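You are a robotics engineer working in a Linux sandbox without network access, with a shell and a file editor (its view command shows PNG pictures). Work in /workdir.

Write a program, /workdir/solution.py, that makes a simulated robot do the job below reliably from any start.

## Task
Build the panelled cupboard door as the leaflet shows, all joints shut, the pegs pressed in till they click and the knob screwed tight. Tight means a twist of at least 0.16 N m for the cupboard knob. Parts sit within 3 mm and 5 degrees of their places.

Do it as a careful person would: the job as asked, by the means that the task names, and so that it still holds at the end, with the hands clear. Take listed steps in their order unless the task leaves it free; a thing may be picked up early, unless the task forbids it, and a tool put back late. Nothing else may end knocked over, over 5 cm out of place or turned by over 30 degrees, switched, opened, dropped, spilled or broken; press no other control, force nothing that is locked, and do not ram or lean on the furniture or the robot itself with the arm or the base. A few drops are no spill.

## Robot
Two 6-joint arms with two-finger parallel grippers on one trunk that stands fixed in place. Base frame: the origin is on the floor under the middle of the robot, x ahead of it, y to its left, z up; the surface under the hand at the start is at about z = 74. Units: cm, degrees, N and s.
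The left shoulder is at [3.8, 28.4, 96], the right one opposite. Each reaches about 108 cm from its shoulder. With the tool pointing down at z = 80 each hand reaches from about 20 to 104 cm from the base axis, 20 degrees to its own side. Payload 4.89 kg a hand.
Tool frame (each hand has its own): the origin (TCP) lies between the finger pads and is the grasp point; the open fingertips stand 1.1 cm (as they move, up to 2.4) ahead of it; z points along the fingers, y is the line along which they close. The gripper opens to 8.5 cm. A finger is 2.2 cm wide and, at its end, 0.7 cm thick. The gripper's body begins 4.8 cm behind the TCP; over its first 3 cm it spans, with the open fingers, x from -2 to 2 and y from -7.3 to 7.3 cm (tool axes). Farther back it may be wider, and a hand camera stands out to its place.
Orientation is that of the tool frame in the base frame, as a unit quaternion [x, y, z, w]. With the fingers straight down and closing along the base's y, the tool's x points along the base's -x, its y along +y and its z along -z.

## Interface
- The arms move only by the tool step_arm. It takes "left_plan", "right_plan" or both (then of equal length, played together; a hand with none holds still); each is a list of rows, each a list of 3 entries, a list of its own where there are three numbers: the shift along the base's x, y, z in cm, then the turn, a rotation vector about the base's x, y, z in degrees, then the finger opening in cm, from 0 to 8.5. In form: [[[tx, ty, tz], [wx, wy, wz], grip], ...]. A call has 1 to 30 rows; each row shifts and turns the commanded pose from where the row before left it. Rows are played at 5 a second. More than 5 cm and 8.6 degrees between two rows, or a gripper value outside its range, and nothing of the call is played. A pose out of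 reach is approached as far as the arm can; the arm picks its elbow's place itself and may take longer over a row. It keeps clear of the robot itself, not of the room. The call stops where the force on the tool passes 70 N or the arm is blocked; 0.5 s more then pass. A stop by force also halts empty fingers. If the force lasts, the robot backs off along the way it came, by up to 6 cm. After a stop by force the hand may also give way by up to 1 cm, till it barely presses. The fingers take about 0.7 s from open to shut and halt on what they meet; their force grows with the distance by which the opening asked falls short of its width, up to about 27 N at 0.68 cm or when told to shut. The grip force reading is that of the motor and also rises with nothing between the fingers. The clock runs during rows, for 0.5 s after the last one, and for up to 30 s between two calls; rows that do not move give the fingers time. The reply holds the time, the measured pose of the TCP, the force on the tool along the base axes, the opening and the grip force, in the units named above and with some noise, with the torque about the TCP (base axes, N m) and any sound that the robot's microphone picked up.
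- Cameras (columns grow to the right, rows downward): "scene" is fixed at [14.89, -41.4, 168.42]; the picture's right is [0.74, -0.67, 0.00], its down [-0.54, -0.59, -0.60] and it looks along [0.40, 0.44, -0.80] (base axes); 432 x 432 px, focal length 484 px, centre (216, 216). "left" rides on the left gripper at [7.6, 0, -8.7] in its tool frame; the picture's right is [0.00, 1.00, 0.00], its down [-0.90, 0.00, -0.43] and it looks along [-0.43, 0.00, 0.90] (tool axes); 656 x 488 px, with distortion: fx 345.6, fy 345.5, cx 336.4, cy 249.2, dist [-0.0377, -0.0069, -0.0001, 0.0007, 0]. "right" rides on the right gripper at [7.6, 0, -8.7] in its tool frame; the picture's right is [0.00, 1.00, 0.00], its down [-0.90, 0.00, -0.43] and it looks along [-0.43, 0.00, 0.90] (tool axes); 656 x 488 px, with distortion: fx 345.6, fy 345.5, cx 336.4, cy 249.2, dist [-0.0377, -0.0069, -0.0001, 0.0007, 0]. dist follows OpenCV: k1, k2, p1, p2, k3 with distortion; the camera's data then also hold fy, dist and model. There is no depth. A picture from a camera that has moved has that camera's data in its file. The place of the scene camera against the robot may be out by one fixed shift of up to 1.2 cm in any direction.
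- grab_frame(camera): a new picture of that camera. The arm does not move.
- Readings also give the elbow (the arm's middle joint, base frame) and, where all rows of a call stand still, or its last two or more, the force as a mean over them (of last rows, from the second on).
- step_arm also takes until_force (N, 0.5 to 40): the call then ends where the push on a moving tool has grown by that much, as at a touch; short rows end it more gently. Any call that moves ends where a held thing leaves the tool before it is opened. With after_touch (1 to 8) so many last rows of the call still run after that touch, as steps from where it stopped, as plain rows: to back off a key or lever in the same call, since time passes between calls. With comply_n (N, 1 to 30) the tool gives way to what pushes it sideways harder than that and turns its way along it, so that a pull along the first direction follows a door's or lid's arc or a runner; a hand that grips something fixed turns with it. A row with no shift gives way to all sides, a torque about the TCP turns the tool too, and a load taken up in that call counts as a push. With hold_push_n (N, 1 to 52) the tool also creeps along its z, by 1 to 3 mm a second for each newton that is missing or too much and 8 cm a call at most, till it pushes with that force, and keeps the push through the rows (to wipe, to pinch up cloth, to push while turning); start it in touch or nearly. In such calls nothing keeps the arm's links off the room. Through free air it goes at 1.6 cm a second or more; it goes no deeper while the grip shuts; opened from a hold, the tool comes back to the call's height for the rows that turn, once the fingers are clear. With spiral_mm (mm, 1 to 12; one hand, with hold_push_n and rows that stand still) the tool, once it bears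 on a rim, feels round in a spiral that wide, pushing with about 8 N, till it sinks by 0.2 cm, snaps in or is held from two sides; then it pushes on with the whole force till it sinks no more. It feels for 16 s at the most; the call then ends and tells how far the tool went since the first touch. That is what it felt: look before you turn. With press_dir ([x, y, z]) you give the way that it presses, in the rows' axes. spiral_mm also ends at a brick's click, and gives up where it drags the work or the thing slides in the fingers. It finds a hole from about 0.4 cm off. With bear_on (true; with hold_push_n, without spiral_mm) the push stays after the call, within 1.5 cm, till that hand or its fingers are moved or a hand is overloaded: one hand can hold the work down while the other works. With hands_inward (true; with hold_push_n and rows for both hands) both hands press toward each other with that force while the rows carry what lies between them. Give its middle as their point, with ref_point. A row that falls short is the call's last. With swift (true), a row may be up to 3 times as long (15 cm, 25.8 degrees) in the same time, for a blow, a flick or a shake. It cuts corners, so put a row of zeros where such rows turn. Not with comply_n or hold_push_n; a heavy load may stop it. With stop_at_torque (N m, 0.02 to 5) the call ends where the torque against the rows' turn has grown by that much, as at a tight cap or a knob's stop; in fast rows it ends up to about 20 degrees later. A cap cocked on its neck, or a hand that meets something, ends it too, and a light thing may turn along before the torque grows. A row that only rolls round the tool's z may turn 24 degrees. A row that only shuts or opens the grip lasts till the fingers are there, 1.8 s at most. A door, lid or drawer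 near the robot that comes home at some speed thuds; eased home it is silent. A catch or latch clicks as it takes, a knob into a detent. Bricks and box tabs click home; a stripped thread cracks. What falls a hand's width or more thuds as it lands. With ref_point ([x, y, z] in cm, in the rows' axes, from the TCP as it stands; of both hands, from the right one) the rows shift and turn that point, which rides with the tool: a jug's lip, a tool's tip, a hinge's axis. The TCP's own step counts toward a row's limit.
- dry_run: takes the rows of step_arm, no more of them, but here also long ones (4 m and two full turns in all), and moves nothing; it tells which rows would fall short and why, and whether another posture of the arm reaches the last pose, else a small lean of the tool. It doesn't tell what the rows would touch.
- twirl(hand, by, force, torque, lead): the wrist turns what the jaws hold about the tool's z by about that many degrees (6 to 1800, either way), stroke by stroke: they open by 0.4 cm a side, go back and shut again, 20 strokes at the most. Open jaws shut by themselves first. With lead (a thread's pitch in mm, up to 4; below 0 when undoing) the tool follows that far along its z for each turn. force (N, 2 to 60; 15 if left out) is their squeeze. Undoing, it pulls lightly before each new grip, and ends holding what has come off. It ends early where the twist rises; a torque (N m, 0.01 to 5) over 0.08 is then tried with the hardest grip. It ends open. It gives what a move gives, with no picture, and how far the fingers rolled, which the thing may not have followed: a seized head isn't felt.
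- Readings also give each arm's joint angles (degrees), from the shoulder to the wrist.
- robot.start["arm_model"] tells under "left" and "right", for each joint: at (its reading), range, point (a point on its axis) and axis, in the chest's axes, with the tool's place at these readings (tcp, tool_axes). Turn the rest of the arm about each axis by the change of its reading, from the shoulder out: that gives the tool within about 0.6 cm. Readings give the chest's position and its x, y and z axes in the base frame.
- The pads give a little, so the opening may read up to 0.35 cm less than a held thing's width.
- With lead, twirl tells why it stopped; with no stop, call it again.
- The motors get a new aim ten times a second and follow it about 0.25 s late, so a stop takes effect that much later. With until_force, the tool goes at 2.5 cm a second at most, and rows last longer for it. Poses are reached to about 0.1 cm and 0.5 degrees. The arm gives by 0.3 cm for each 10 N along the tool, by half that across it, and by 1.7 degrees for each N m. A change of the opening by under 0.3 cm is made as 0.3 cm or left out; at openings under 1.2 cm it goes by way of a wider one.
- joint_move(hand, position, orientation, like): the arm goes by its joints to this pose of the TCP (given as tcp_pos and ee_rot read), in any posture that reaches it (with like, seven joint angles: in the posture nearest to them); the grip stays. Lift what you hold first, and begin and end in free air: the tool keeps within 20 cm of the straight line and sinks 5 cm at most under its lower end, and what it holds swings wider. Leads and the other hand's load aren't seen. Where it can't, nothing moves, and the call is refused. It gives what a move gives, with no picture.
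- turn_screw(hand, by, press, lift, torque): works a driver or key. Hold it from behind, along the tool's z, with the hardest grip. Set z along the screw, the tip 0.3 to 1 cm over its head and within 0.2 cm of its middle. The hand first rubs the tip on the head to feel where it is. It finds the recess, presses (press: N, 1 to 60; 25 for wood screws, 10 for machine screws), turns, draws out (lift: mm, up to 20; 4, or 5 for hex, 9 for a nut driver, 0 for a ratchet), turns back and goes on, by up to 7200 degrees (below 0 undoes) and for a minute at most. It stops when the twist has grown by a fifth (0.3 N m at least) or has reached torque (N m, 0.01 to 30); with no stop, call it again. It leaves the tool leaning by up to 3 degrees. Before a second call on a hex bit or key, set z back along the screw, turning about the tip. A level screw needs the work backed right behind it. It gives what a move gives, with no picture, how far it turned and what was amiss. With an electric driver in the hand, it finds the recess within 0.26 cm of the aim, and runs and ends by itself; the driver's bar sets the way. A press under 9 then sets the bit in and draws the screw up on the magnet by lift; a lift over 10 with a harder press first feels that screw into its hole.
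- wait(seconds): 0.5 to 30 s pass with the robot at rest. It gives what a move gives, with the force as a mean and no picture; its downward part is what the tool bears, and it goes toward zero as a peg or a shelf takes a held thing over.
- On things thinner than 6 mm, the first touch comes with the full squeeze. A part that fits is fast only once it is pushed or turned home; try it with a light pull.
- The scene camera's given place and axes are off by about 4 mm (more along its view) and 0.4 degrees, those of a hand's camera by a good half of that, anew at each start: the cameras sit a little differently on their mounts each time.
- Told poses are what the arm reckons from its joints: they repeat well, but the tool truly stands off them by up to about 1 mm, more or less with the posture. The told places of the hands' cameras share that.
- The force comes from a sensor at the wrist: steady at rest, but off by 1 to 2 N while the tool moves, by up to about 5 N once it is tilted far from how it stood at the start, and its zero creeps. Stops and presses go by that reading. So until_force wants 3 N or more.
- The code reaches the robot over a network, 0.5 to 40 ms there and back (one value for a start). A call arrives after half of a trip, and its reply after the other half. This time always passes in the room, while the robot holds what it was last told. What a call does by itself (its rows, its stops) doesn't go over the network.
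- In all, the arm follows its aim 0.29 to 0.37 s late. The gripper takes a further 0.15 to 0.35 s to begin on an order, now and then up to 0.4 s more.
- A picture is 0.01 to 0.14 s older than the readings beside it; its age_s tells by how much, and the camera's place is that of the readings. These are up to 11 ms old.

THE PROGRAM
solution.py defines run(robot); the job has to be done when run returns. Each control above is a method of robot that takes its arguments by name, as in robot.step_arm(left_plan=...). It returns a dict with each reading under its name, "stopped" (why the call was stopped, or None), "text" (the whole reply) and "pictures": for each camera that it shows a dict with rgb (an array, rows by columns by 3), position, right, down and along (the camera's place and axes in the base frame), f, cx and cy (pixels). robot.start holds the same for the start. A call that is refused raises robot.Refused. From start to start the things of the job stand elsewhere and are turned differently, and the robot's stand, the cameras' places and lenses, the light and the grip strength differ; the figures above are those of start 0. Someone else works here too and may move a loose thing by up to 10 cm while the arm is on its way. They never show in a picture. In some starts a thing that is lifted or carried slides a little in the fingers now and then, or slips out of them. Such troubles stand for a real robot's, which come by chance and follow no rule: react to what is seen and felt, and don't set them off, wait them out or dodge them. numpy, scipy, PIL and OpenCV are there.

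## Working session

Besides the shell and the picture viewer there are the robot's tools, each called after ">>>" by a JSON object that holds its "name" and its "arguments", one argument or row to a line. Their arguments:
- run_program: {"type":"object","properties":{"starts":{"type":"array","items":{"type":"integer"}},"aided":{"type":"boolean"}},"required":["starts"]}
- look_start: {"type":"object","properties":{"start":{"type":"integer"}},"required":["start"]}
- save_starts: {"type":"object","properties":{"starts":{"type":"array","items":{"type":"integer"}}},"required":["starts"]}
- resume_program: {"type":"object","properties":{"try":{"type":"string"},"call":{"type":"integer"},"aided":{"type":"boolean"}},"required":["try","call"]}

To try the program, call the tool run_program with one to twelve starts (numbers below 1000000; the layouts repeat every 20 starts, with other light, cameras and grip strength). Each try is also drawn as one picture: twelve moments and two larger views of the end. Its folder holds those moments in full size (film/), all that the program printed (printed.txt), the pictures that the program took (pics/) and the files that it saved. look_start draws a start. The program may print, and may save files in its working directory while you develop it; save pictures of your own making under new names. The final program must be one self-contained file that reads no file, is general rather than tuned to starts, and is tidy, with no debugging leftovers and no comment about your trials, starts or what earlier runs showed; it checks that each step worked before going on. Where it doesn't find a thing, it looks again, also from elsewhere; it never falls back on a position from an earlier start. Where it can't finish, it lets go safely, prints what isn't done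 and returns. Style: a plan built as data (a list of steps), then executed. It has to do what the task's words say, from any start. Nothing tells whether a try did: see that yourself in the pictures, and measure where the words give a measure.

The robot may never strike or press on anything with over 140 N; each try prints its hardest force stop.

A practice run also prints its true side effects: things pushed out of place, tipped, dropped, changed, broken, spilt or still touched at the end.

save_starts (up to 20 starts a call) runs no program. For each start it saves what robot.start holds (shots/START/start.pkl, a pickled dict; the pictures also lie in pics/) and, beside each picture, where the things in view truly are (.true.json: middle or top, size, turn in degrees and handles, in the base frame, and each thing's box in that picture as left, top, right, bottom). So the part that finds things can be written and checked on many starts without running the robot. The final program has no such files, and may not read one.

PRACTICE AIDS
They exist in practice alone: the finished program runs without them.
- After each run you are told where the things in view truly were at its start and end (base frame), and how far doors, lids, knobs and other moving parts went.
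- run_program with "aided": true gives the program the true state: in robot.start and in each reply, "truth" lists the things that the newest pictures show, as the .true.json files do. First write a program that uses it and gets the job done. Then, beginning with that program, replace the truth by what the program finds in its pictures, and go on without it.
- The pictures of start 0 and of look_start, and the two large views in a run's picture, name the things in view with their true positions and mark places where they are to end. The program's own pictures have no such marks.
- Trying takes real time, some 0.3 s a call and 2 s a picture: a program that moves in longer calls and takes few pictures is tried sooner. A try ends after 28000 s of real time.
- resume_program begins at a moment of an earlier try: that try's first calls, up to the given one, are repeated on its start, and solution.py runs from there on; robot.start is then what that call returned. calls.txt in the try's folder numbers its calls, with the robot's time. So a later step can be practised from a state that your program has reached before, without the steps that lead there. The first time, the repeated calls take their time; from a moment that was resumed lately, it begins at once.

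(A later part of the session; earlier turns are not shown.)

View /workdir/view/layouts.png

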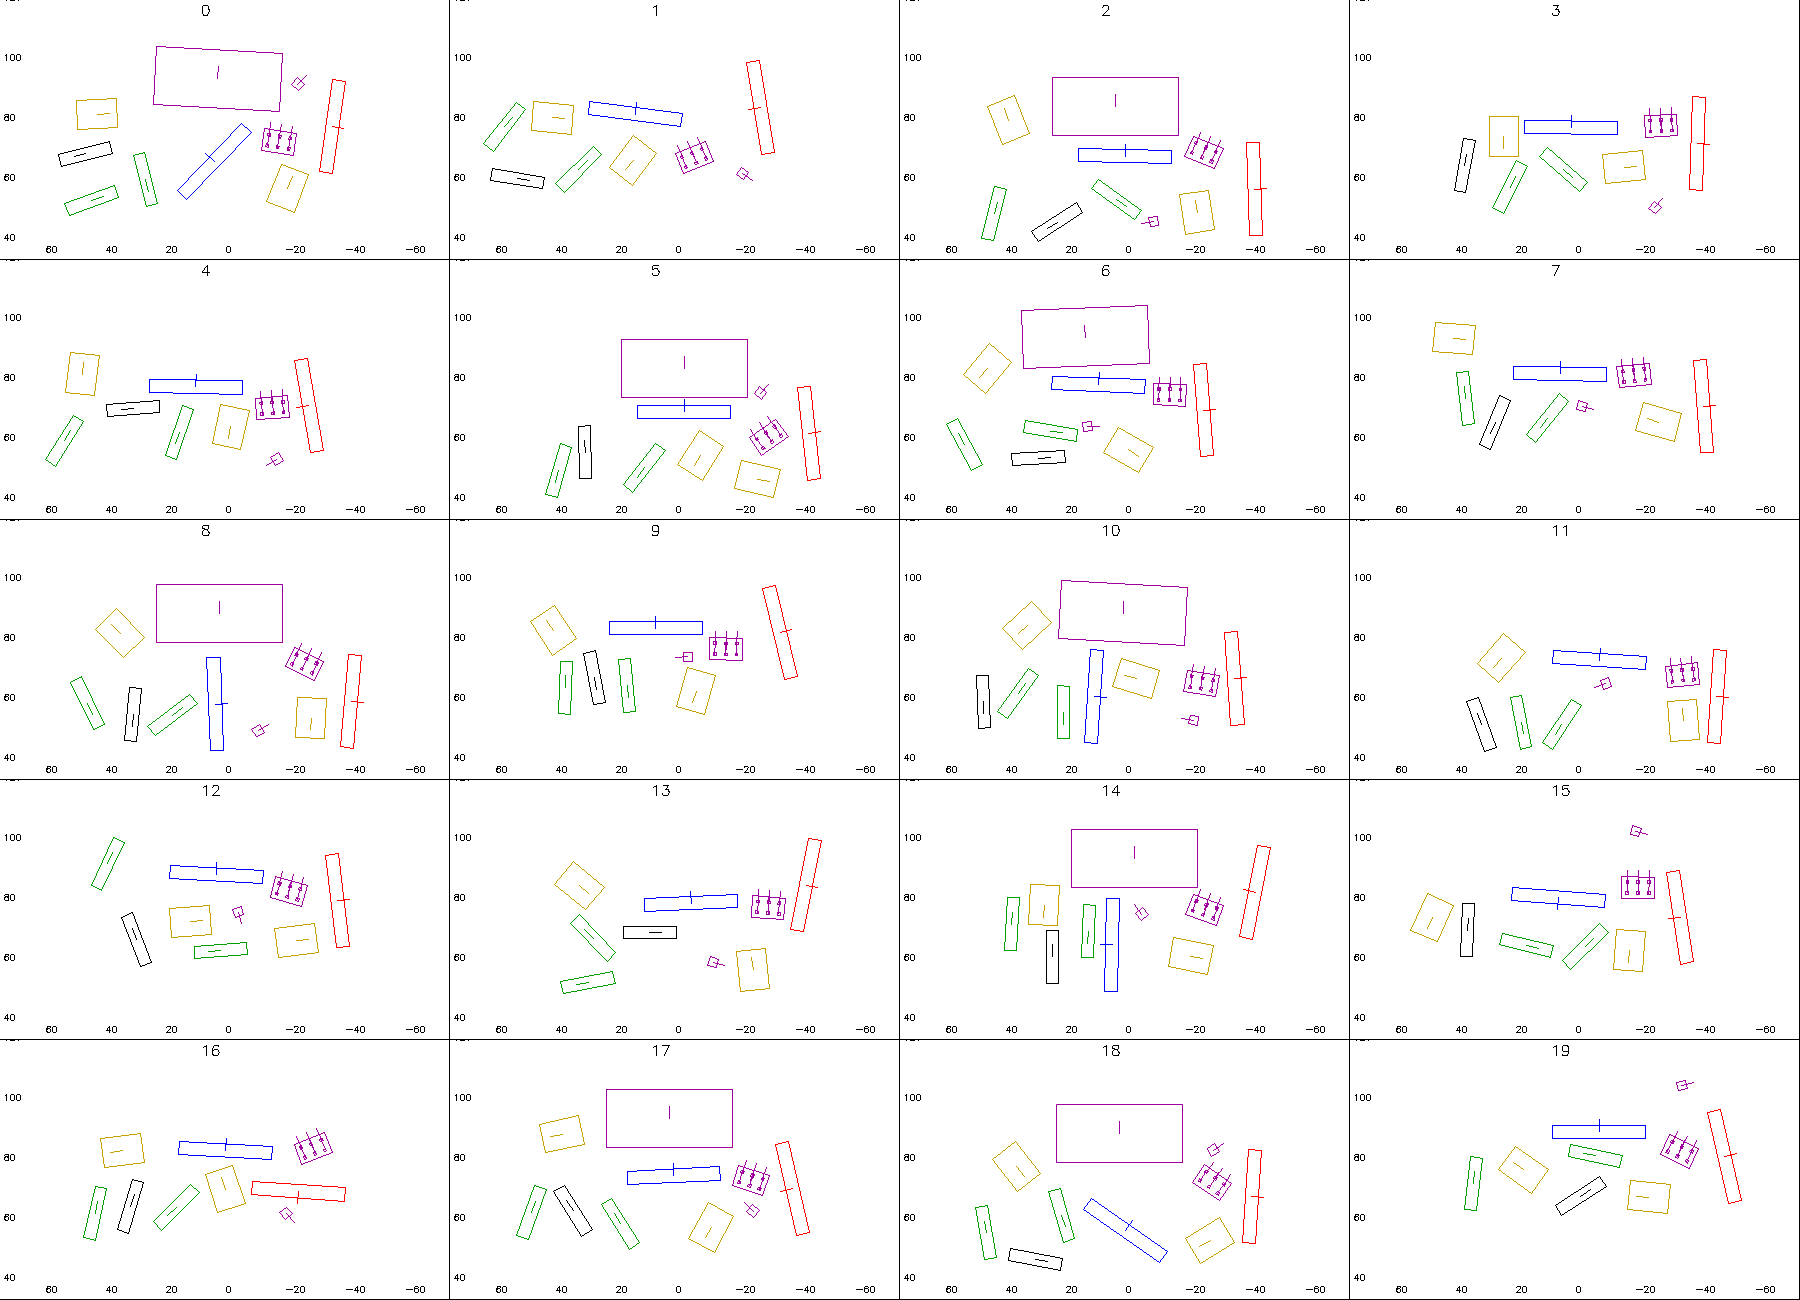

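View /workdir/view/scenes.png

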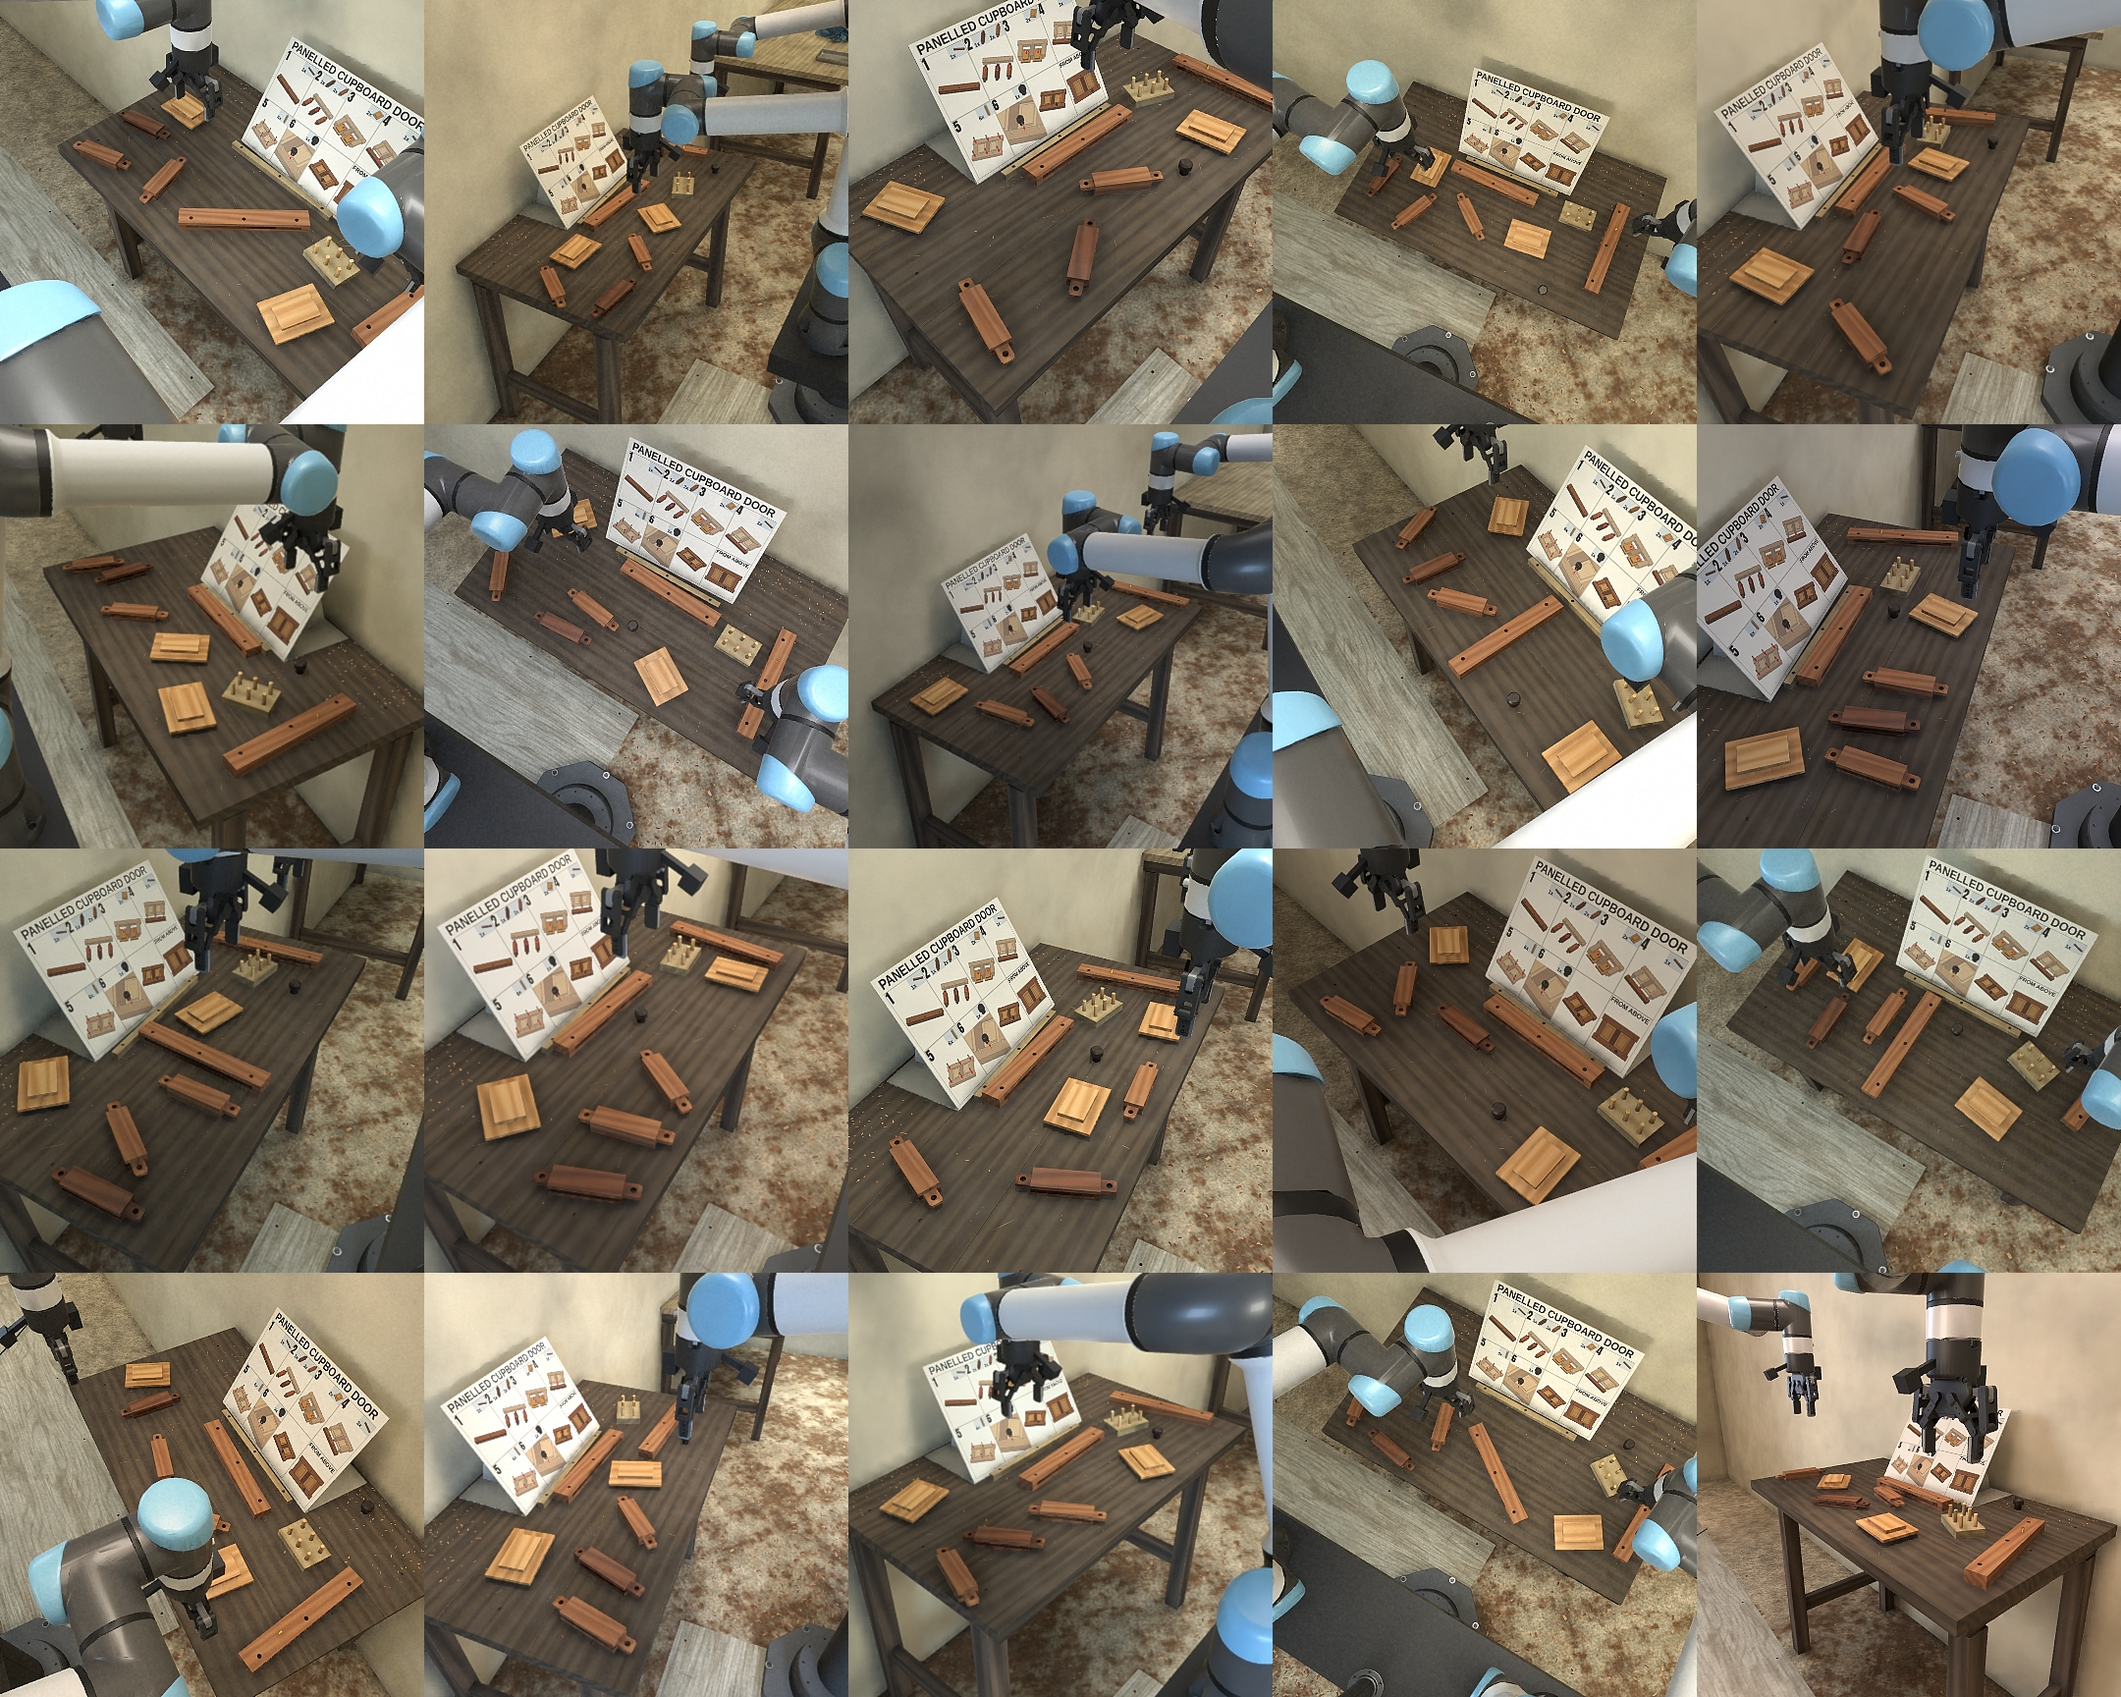

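```bash
cd /workdir; cat > dev/base.py <<'E'
import numpy as np, cv2, json, pickle
from scipy.spatial.transform import Rotation as Rot
DOWN=Rot.from_quat([0,1,0,0])
def ori(yaw=0,pitch=0):
    # yaw about base z, pitch>0 points the fingers forward (before yaw)
    return Rot.from_euler('z',yaw,degrees=True)*Rot.from_euler('y',-pitch,degrees=True)*DOWN
class R:
    def __init__(s,robot):
        s.r=robot; s.last=robot.start; s.grip={'left':8.5,'right':8.5}; s.n=0
    def pos(s,h): return np.array(s.last[h+'_tcp_pos'],float)
    def rot(s,h): return Rot.from_quat(s.last[h+'_ee_rot'])
    def rows(s,h,p,q,g=None,step=4.5,ang=8):
        g=s.grip[h] if g is None else g; s.grip[h]=g
        d=np.array(p,float)-s.pos(h); w=np.zeros(3) if q is None else (q*s.rot(h).inv()).as_rotvec(degrees=True)
        n=int(max(1,np.ceil(np.linalg.norm(d)/step),np.ceil(np.linalg.norm(w)/ang)))
        return [[list(map(float,d/n)),list(map(float,w/n)),float(g)]]*n
    def go(s,h,p,q=None,g=None,step=4.5,ang=8,**k):
        rows=s.rows(h,p,q,g,step,ang)
        for i in range(0,len(rows),30):
            s.last=s.r.step_arm(**{h+'_plan':rows[i:i+30]},**k)
            if s.last['stopped']: print('STOP',s.last['stopped']); break
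        return s.last
    def snap(s,h,name):
        r=s.r.grab_frame(camera=h); p=r['pictures'][h]
        cv2.imwrite(f'{name}.png',p['rgb'][:,:,::-1]); json.dump({k:(v.tolist() if hasattr(v,'tolist') else v) for k,v in p.items() if k!='rgb'},open(name+'.json','w'))
        return p
    def lookat(s,h,target,dist,yaw,pitch):
        q=ori(yaw,pitch); along=q.apply([-.43,0,.903]); cam=np.array(target)-along*dist
        return cam-q.apply([7.6,0,-8.7]),q
E
cat dev/base.py > solution.py; cat >> solution.py <<'E'
def run(robot):
    r=R(robot)
    o=r.go('right',[55,-45,105],ori()); print(o['text']); print(o.keys(), o['pictures'].keys())
    i=0
    # leaflet
    for tgt,d in [([92,2.4,84],33),([95,13,89],19),([95,2,89],19),([95,-8,89],19),([88,13,80],21),([88,2,80],21),([88,-8,80],21)]:
        p,q=r.lookat('left',tgt,d,0,28); o=r.go('left',p,q); print(p,o['left_tcp_pos'],o['clock']); r.snap('left',f'leaf{i}'); i+=1
    print(robot.dry_run(left_plan=[[[60,0,0],[0,0,0],8.5]])['text'])
E
```

```text
(no output)
```

>>> {"name": "run_program", "arguments": {
  "starts": [0],
  "aided": true
}}

```text
start 0: the program ran to its end; ended at 13 s after 16 calls; force stops 0; side effects: none; picture: runs/003_start0/film.png
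truly, at the start (base frame, cm): hinge stile middle [66.2, 3.6, 75.3], turned -44.0 degrees; knob stile middle [77.8, -35.7, 75.9], turned 172.0 degrees; end rail middle [53.2, 44.4, 75.3], turned -160.0 degrees; dark middle rail middle [68.7, 46.4, 75.3], turned 14.0 degrees; end rail middle [60.1, 26.5, 75.3], turned 104.0 degrees; raised panel middle [82.0, 42.6, 75.3], turned -178.0 degrees; raised panel middle [57.3, -20.9, 75.3], turned -111.0 degrees; joint peg middle [71.5, -14.1, 76.9], turned -99.0 degrees; joint peg middle [70.9, -17.6, 76.9], turned -99.0 degrees; joint peg middle [70.3, -21.2, 76.9], turned -99.0 degrees; joint peg middle [75.1, -14.7, 76.9], turned -99.0 degrees; joint peg middle [74.5, -18.2, 76.9], turned -99.0 degrees; joint peg middle [73.9, -21.8, 76.9], turned -99.0 degrees; cupboard knob middle [91.9, -24.3, 75.6], turned -133.0 degrees; joint peg block middle [72.7, -17.9, 75.0], turned -99.0 degrees; door leaflet middle [93.7, 2.4, 87.3], turned -93.0 degrees
truly, at the end (base frame, cm): hinge stile middle [66.2, 3.6, 75.3], turned -44.0 degrees; knob stile middle [77.8, -35.7, 75.9], turned 172.0 degrees; end rail middle [53.2, 44.4, 75.3], turned -160.0 degrees; dark middle rail middle [68.7, 46.4, 75.3], turned 14.0 degrees; end rail middle [60.1, 26.5, 75.3], turned 104.0 degrees; raised panel middle [82.0, 42.6, 75.3], turned -178.0 degrees; raised panel middle [57.3, -20.9, 75.3], turned -111.0 degrees; joint peg middle [71.5, -14.1, 76.9], turned -99.0 degrees; joint peg middle [70.9, -17.6, 76.9], turned -99.0 degrees; joint peg middle [70.3, -21.2, 76.9], turned -99.0 degrees; joint peg middle [75.1, -14.7, 76.9], turned -99.0 degrees; joint peg middle [74.5, -18.2, 76.9], turned -99.0 degrees; joint peg middle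 [73.9, -21.8, 76.9], turned -99.0 degrees; cupboard knob middle [91.9, -24.3, 75.6], turned -133.0 degrees; door leaflet middle [93.7, 2.4, 87.3], turned -93.0 degrees; joint peg block middle [72.7, -17.9, 75.0], turned -99.0 degrees
clock: 1.5
left_tcp_pos: [65.04, 18.94, 101.98]
left_ee_rot: [0.0, 1.0, 0.0, 0.0]
left_contact_force: [-0.1, 0.3, 0.3]
left_moment: [-0.02, -0.01, -0.01]
left_opening: 8.52
left_grasp_force: 0.1
left_joint angles: [9.1, 19.2, 0.0, 85.4, 104.7, 90.0, 9.1]
left_elbow: [19.7, 39.1, 136.11]
right_tcp_pos: [55.0, -45.06, 105.02]
right_ee_rot: [0.0, 1.0, 0.002, 0.001]
right_contact_force: [0.6, 0.2, -0.2]
right_moment: [-0.02, 0.1, 0.01]
right_opening: 8.52
right_grasp_force: 0.0
right_joint angles: [-19.5, -1.2, 0.0, 104.9, 103.8, 89.8, -19.5]
right_elbow: [5.38, -41.0, 138.48]
right joints allow a turn about the tool's z of: [190.0, -150.0]
chest position: [0.01, 0.0, 95.99]
chest axes: [[1.0, -0.0001, 0.0], [0.0001, 1.0, 0.0001], [0.0, -0.0001, 1.0]]
dict_keys(['stopped', 'text', 'clock', 'left_tcp_pos', 'left_ee_rot', 'left_contact_force', 'left_moment', 'left_opening', 'left_grasp_force', 'left_joint angles', 'left_elbow', 'right_tcp_pos', 'right_ee_rot', 'right_contact_force', 'right_moment', 'right_opening', 'right_grasp_force', 'right_joint angles', 'right_elbow', "right joints allow a turn about the tool's z of", 'chest position', 'chest axes', 'truth', 'pictures']) dict_keys([])
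[76.27599486  2.4        99.53549366] [76.26, 2.46, 99.56] 3.2
[90.52639887 13.         96.199489  ] [90.5, 12.98, 96.19] 4.9
[90.52639887  2.         96.199489  ] [90.56, 1.96, 96.2] 6.5
[90.52639887 -8.         96.199489  ] [90.55, -8.0, 96.14] 8.1
[81.91919829 13.         88.39034681] [81.92, 13.02, 88.49] 10.0
[81.91919829  2.         88.39034681] [81.92, 1.98, 88.37] 11.3
[81.91919829 -8.         88.39034681] [81.85, -8.0, 88.32] 12.6
left hand would fall short: row 1 (row 1: joint 3 at its end (1 is at the shoulder); short by 48.1 cm and 0.0 degrees; no clear posture reaches the last pose from here)
```

```bash
cd /workdir; ls runs/003_start0 runs/003_start0/*/; cat runs/003_start0/calls.txt | head; python3 -c "
import cv2,numpy as np,glob
d=glob.glob('runs/003_start0/**/leaf0.png',recursive=True)[0][:-9]
im=[cv2.rotate(cv2.imread(d+f'leaf{i}.png'),cv2.ROTATE_180) for i in range(7)]
cv2.imwrite('view/leaf0.png',cv2.resize(im[0],None,fx=2,fy=2,interpolation=cv2.INTER_CUBIC))
cv2.imwrite('view/leaf.png',np.vstack([np.hstack(im[1:4]),np.hstack(im[4:7])]))
"
```

```text
runs/003_start0:
calls.txt
film
film.png
leaf0.json
leaf0.png
leaf1.json
leaf1.png
leaf2.json
leaf2.png
leaf3.json
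leaf3.png
leaf4.json
leaf4.png
leaf5.json
leaf5.png
leaf6.json
leaf6.png
pics
printed.txt
solution.py

runs/003_start0/film/:
00_0s.png
01_0s.png
02_6s.png
03_6s.png
04_6s.png
05_6s.png
06_13s.png
07_13s.png
08_13s.png
09_13s.png
10_13s.png
11_13s.png

runs/003_start0/pics/:
000_left.json
000_left.png
000_right.json
000_right.png
000_scene.json
000_scene.png
003_left.json
003_left.png
005_left.json
005_left.png
008_left.json
008_left.png
010_left.json
010_left.png
012_left.json
012_left.png
014_left.json
014_left.png
017_left.json
017_left.png
1 1.5 s step_arm
2 3.2 s step_arm
3 3.2 s grab_frame
4 4.9 s step_arm
5 4.9 s grab_frame
6 6.5 s step_arm
7 6.5 s grab_frame
8 8.1 s step_arm
9 8.1 s grab_frame
10 10.0 s step_arm
```

View /workdir/view/leaf0.png

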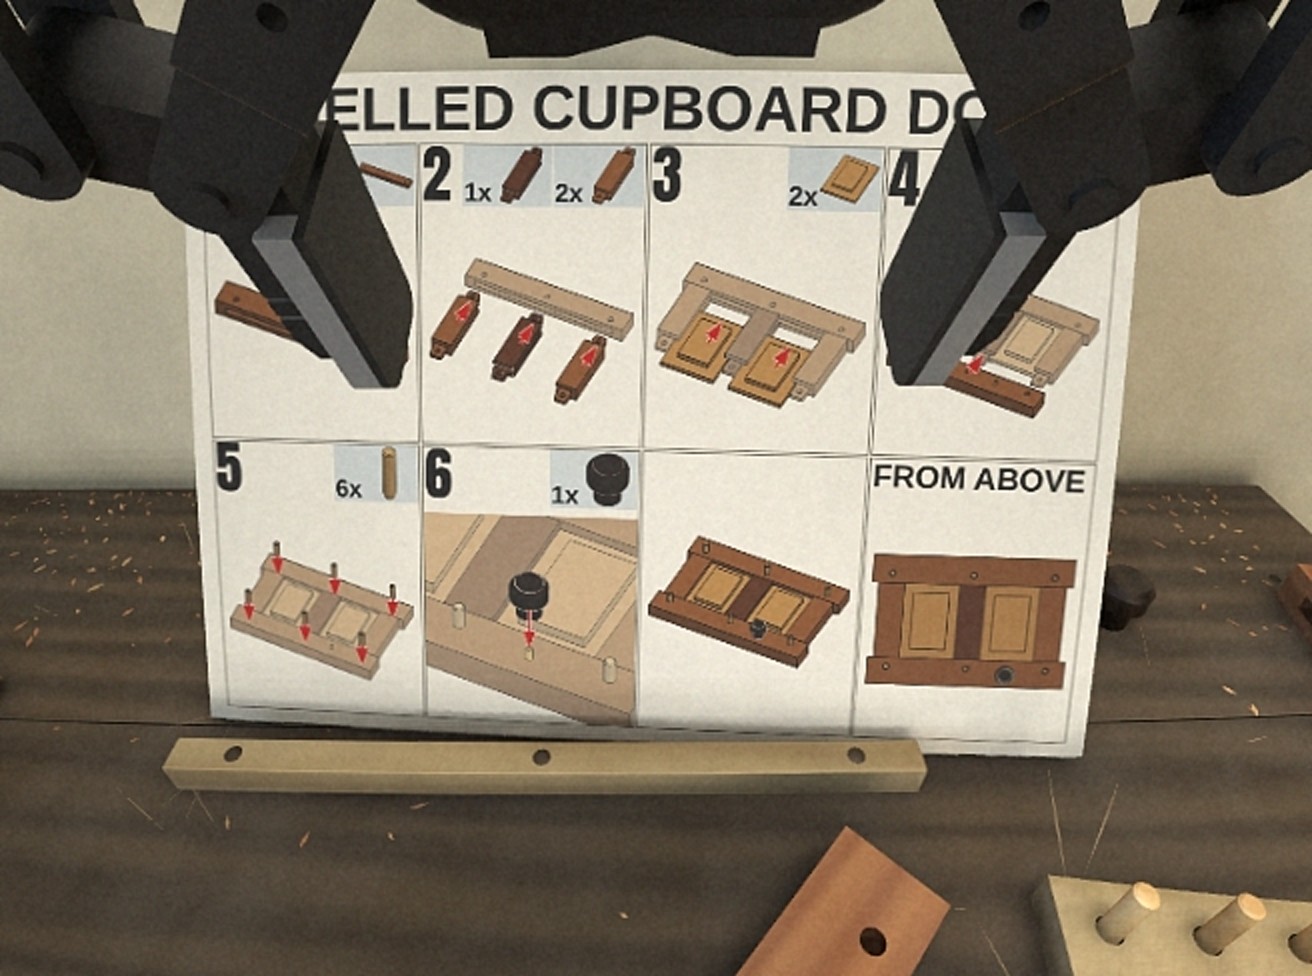

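View /workdir/view/leaf.png

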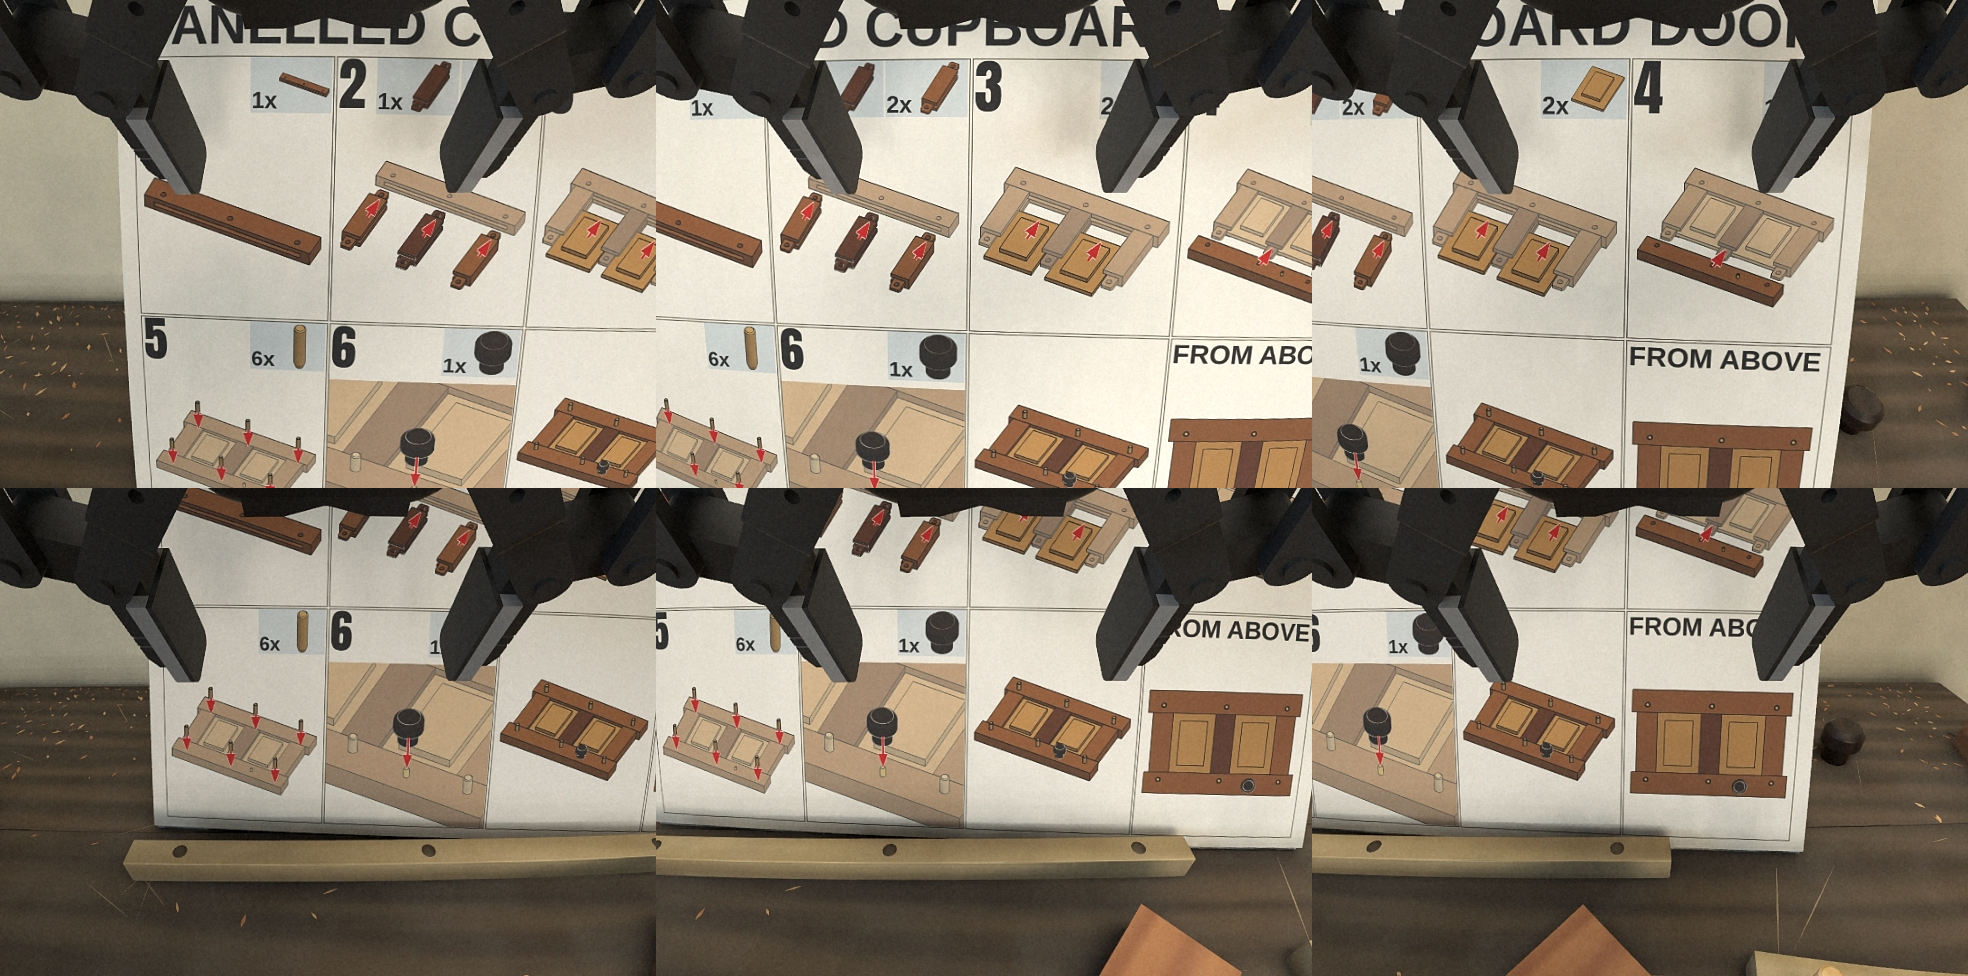

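```bash
cd /workdir; cat dev/base.py > solution.py; cat >> solution.py <<'E'
def run(robot):
    r=R(robot)
    T=robot.start['truth']; print(type(T), T if len(str(T))<600 else str(T)[:600])
    def look(h,name,tgt,d,yaw,pitch):
        p,q=r.lookat(h,tgt,d,yaw,pitch)
        p0=r.pos(h); 
        if np.linalg.norm(p0[:2]-p[:2])>6 or (q*r.rot(h).inv()).magnitude()>0.4:
            r.go(h,[p0[0],p0[1],max(p0[2],92)],None)
            r.go(h,[p[0],p[1],max(p[2],92)],q)
        o=r.go(h,p,q); print(name,p.round(1),o[h+'_tcp_pos'],o['clock']); r.snap(h,name)
    r.go('right',[55,-45,105],ori())
    # end rail at 60.1,26.5 yaw 104 ; long axis along 14 deg
    look('left','rail_top',[60.1,26.5,76],22,14,-20)
    look('left','rail_end',[54,25,75.3],21,14,20)
    look('left','rail_sideA',[60.1,26.5,75.3],24,-76,25)
    look('left','rail_sideB',[60.1,26.5,75.3],24,104,25)
    look('left','mid_sideA',[68.7,46.4,75.3],24,14,25)
    look('left','panel_side',[82,42.6,75.3],23,2,28)
    look('left','panel_top',[82,42.6,75.3],22,2,-20)
    look('left','stile_A',[66.2,3.6,75.3],26,46,25)
    look('left','stile_A2',[58,11.5,75.3],21,46,25)
    look('left','stile_top',[66.2,3.6,76],26,46,-22)
    r.go('left',[55,45,105],ori())
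    look('right','pegs_top',[72.7,-17.9,77],22,-9,-22)
    look('right','pegs_side',[72.7,-17.9,77],22,-9,20)
    look('right','knob',[91.9,-24.3,75.6],21,0,5)
    look('right','kstile_top',[77.8,-35.7,76],26,82,-22)
    look('right','kstile_A',[80,-36,76],24,82,25)
    look('right','kstile_B',[80,-36,76],24,-98,25)
    r.go('right',[55,-45,105],ori())
E
```

```text
(no output)
```

>>> {"name": "run_program", "arguments": {
  "starts": [0],
  "aided": true
}}

```text
start 0: the program ran to its end; ended at 87 s after 67 calls; force stops 0; side effects: none; picture: runs/004_start0/film.png
truly, at the start (base frame, cm): hinge stile middle [66.2, 3.6, 75.3], turned -44.0 degrees; knob stile middle [77.8, -35.7, 75.9], turned 172.0 degrees; end rail middle [53.2, 44.4, 75.3], turned -160.0 degrees; dark middle rail middle [68.7, 46.4, 75.3], turned 14.0 degrees; end rail middle [60.1, 26.5, 75.3], turned 104.0 degrees; raised panel middle [82.0, 42.6, 75.3], turned -178.0 degrees; raised panel middle [57.3, -20.9, 75.3], turned -111.0 degrees; joint peg middle [71.5, -14.1, 76.9], turned -99.0 degrees; joint peg middle [70.9, -17.6, 76.9], turned -99.0 degrees; joint peg middle [70.3, -21.2, 76.9], turned -99.0 degrees; joint peg middle [75.1, -14.7, 76.9], turned -99.0 degrees; joint peg middle [74.5, -18.2, 76.9], turned -99.0 degrees; joint peg middle [73.9, -21.8, 76.9], turned -99.0 degrees; cupboard knob middle [91.9, -24.3, 75.6], turned -133.0 degrees; joint peg block middle [72.7, -17.9, 75.0], turned -99.0 degrees; door leaflet middle [93.7, 2.4, 87.3], turned -93.0 degrees
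truly, at the end (base frame, cm): hinge stile middle [66.2, 3.6, 75.3], turned -44.0 degrees; knob stile middle [77.8, -35.7, 75.9], turned 172.0 degrees; end rail middle [53.2, 44.4, 75.3], turned -160.0 degrees; dark middle rail middle [68.7, 46.4, 75.3], turned 14.0 degrees; end rail middle [60.1, 26.5, 75.3], turned 104.0 degrees; raised panel middle [82.0, 42.6, 75.3], turned -178.0 degrees; raised panel middle [57.3, -20.9, 75.3], turned -111.0 degrees; joint peg middle [71.5, -14.1, 76.9], turned -99.0 degrees; joint peg middle [70.9, -17.6, 76.9], turned -99.0 degrees; joint peg middle [70.3, -21.2, 76.9], turned -99.0 degrees; joint peg middle [75.1, -14.7, 76.9], turned -99.0 degrees; joint peg middle [74.5, -18.2, 76.9], turned -99.0 degrees; joint peg middle [73.9, -21.8, 76.9], turned -99.0 degrees; cupboard knob middle [91.9, -24.3, 75.6], turned -133.0 degrees; joint peg block middle [72.7, -17.9, 75.0], turned -99.0 degrees
<class 'list'> [{'name': 'hinge stile', 'centre': [66.2, 3.6, 75.3], 'size': [31.0, 4.4, 2.7], 'yaw': -44.0, 'tilt': 0, 'foot_top_z': [74.0, 76.7]}, {'name': 'knob stile', 'centre': [77.8, -35.7, 75.9], 'size': [31.0, 4.4, 3.8], 'yaw': 172.0, 'tilt': 0, 'foot_top_z': [74.0, 77.8]}, {'name': 'end rail', 'centre': [53.2, 44.4, 75.3], 'size': [4.0, 17.6, 2.7], 'yaw': -160.0, 'tilt': 0, 'foot_top_z': [74.0, 76.7]}, {'name': 'dark middle rail', 'centre': [68.7, 46.4, 75.3], 'size': [4.0, 17.6, 2.7], 'yaw': 14.0, 'tilt': 0, 'foot_top_z': [74.0, 76.7]}, {'name': 'end rail', 'centre': [60.1, 26.5, 75.3], 'size': [4.
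rail_top [62.1 27.  87.1] [62.07, 27.03, 87.1] 4.9
rail_end [49.3 23.8 84.5] [49.34, 23.85, 84.4] 10.6
rail_sideA [58.2 34.2 85.9] [58.08, 34.23, 85.92] 15.8
rail_sideB [62.  18.8 85.9] [62.07, 18.84, 85.87] 23.3
mid_sideA [61.  44.5 85.9] [60.98, 44.45, 85.89] 28.6
panel_side [74.3 42.3 84.9] [74.32, 42.39, 84.86] 32.4
panel_top [84.1 42.7 86.4] [84.09, 42.67, 86.49] 36.7
stile_A [59.6 -3.2 87.2] [59.68, -3.26, 87.2] 42.0
stile_A2 [54.1  7.4 84. ] [54.08, 7.48, 83.98] 45.4
stile_top [67.7  5.2 91. ] [67.81, 5.25, 91.16] 51.1
pegs_top [ 75.1 -18.3  88. ] [75.18, -18.13, 87.99] 59.6
pegs_side [ 67.2 -17.   86.9] [67.29, -17.05, 86.83] 63.5
knob [ 89.6 -24.3  85.7] [89.63, -24.36, 85.63] 67.6
kstile_top [ 78.1 -33.5  91. ] [78.04, -33.51, 91.1] 72.4
kstile_A [ 78.9 -43.9  86.6] [78.91, -43.81, 86.6] 76.5
kstile_B [ 81.1 -28.1  86.6] [81.11, -28.22, 86.57] 84.0
```

```bash
cd /workdir; cat > dev/tile.py <<'E'
import cv2,numpy as np,sys
out=sys.argv[1]; n=int(sys.argv[2]); sc=float(sys.argv[3]); fs=sys.argv[4:]
im=[]
for f in fs:
    x=cv2.imread(f)
    if x.shape[:2]==(488,656): x=cv2.rotate(x,cv2.ROTATE_180)
    x=cv2.resize(x,None,fx=sc,fy=sc,interpolation=cv2.INTER_CUBIC if sc>1 else cv2.INTER_AREA)
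    cv2.putText(x,f.split('/')[-1][:-4],(5,15),0,.5,(0,255,255)); im.append(x)
H=max(x.shape[0] for x in im);W=max(x.shape[1] for x in im)
im=[np.pad(x,((0,H-x.shape[0]),(0,W-x.shape[1]),(0,0))) for x in im]
while len(im)%n: im.append(im[0]*0)
cv2.imwrite(out,np.vstack([np.hstack(im[i:i+n]) for i in range(0,len(im),n)]))
E
d=runs/004_start0; python3 dev/tile.py view/a.png 3 1 $d/{rail_top,rail_end,rail_sideA,rail_sideB,mid_sideA,panel_side,panel_top,stile_A,stile_A2}.png;  python3 dev/tile.py view/b.png 3 1 $d/{stile_top,pegs_top,pegs_side,knob,kstile_top,kstile_A,kstile_B}.png
```

```text
(no output)
```

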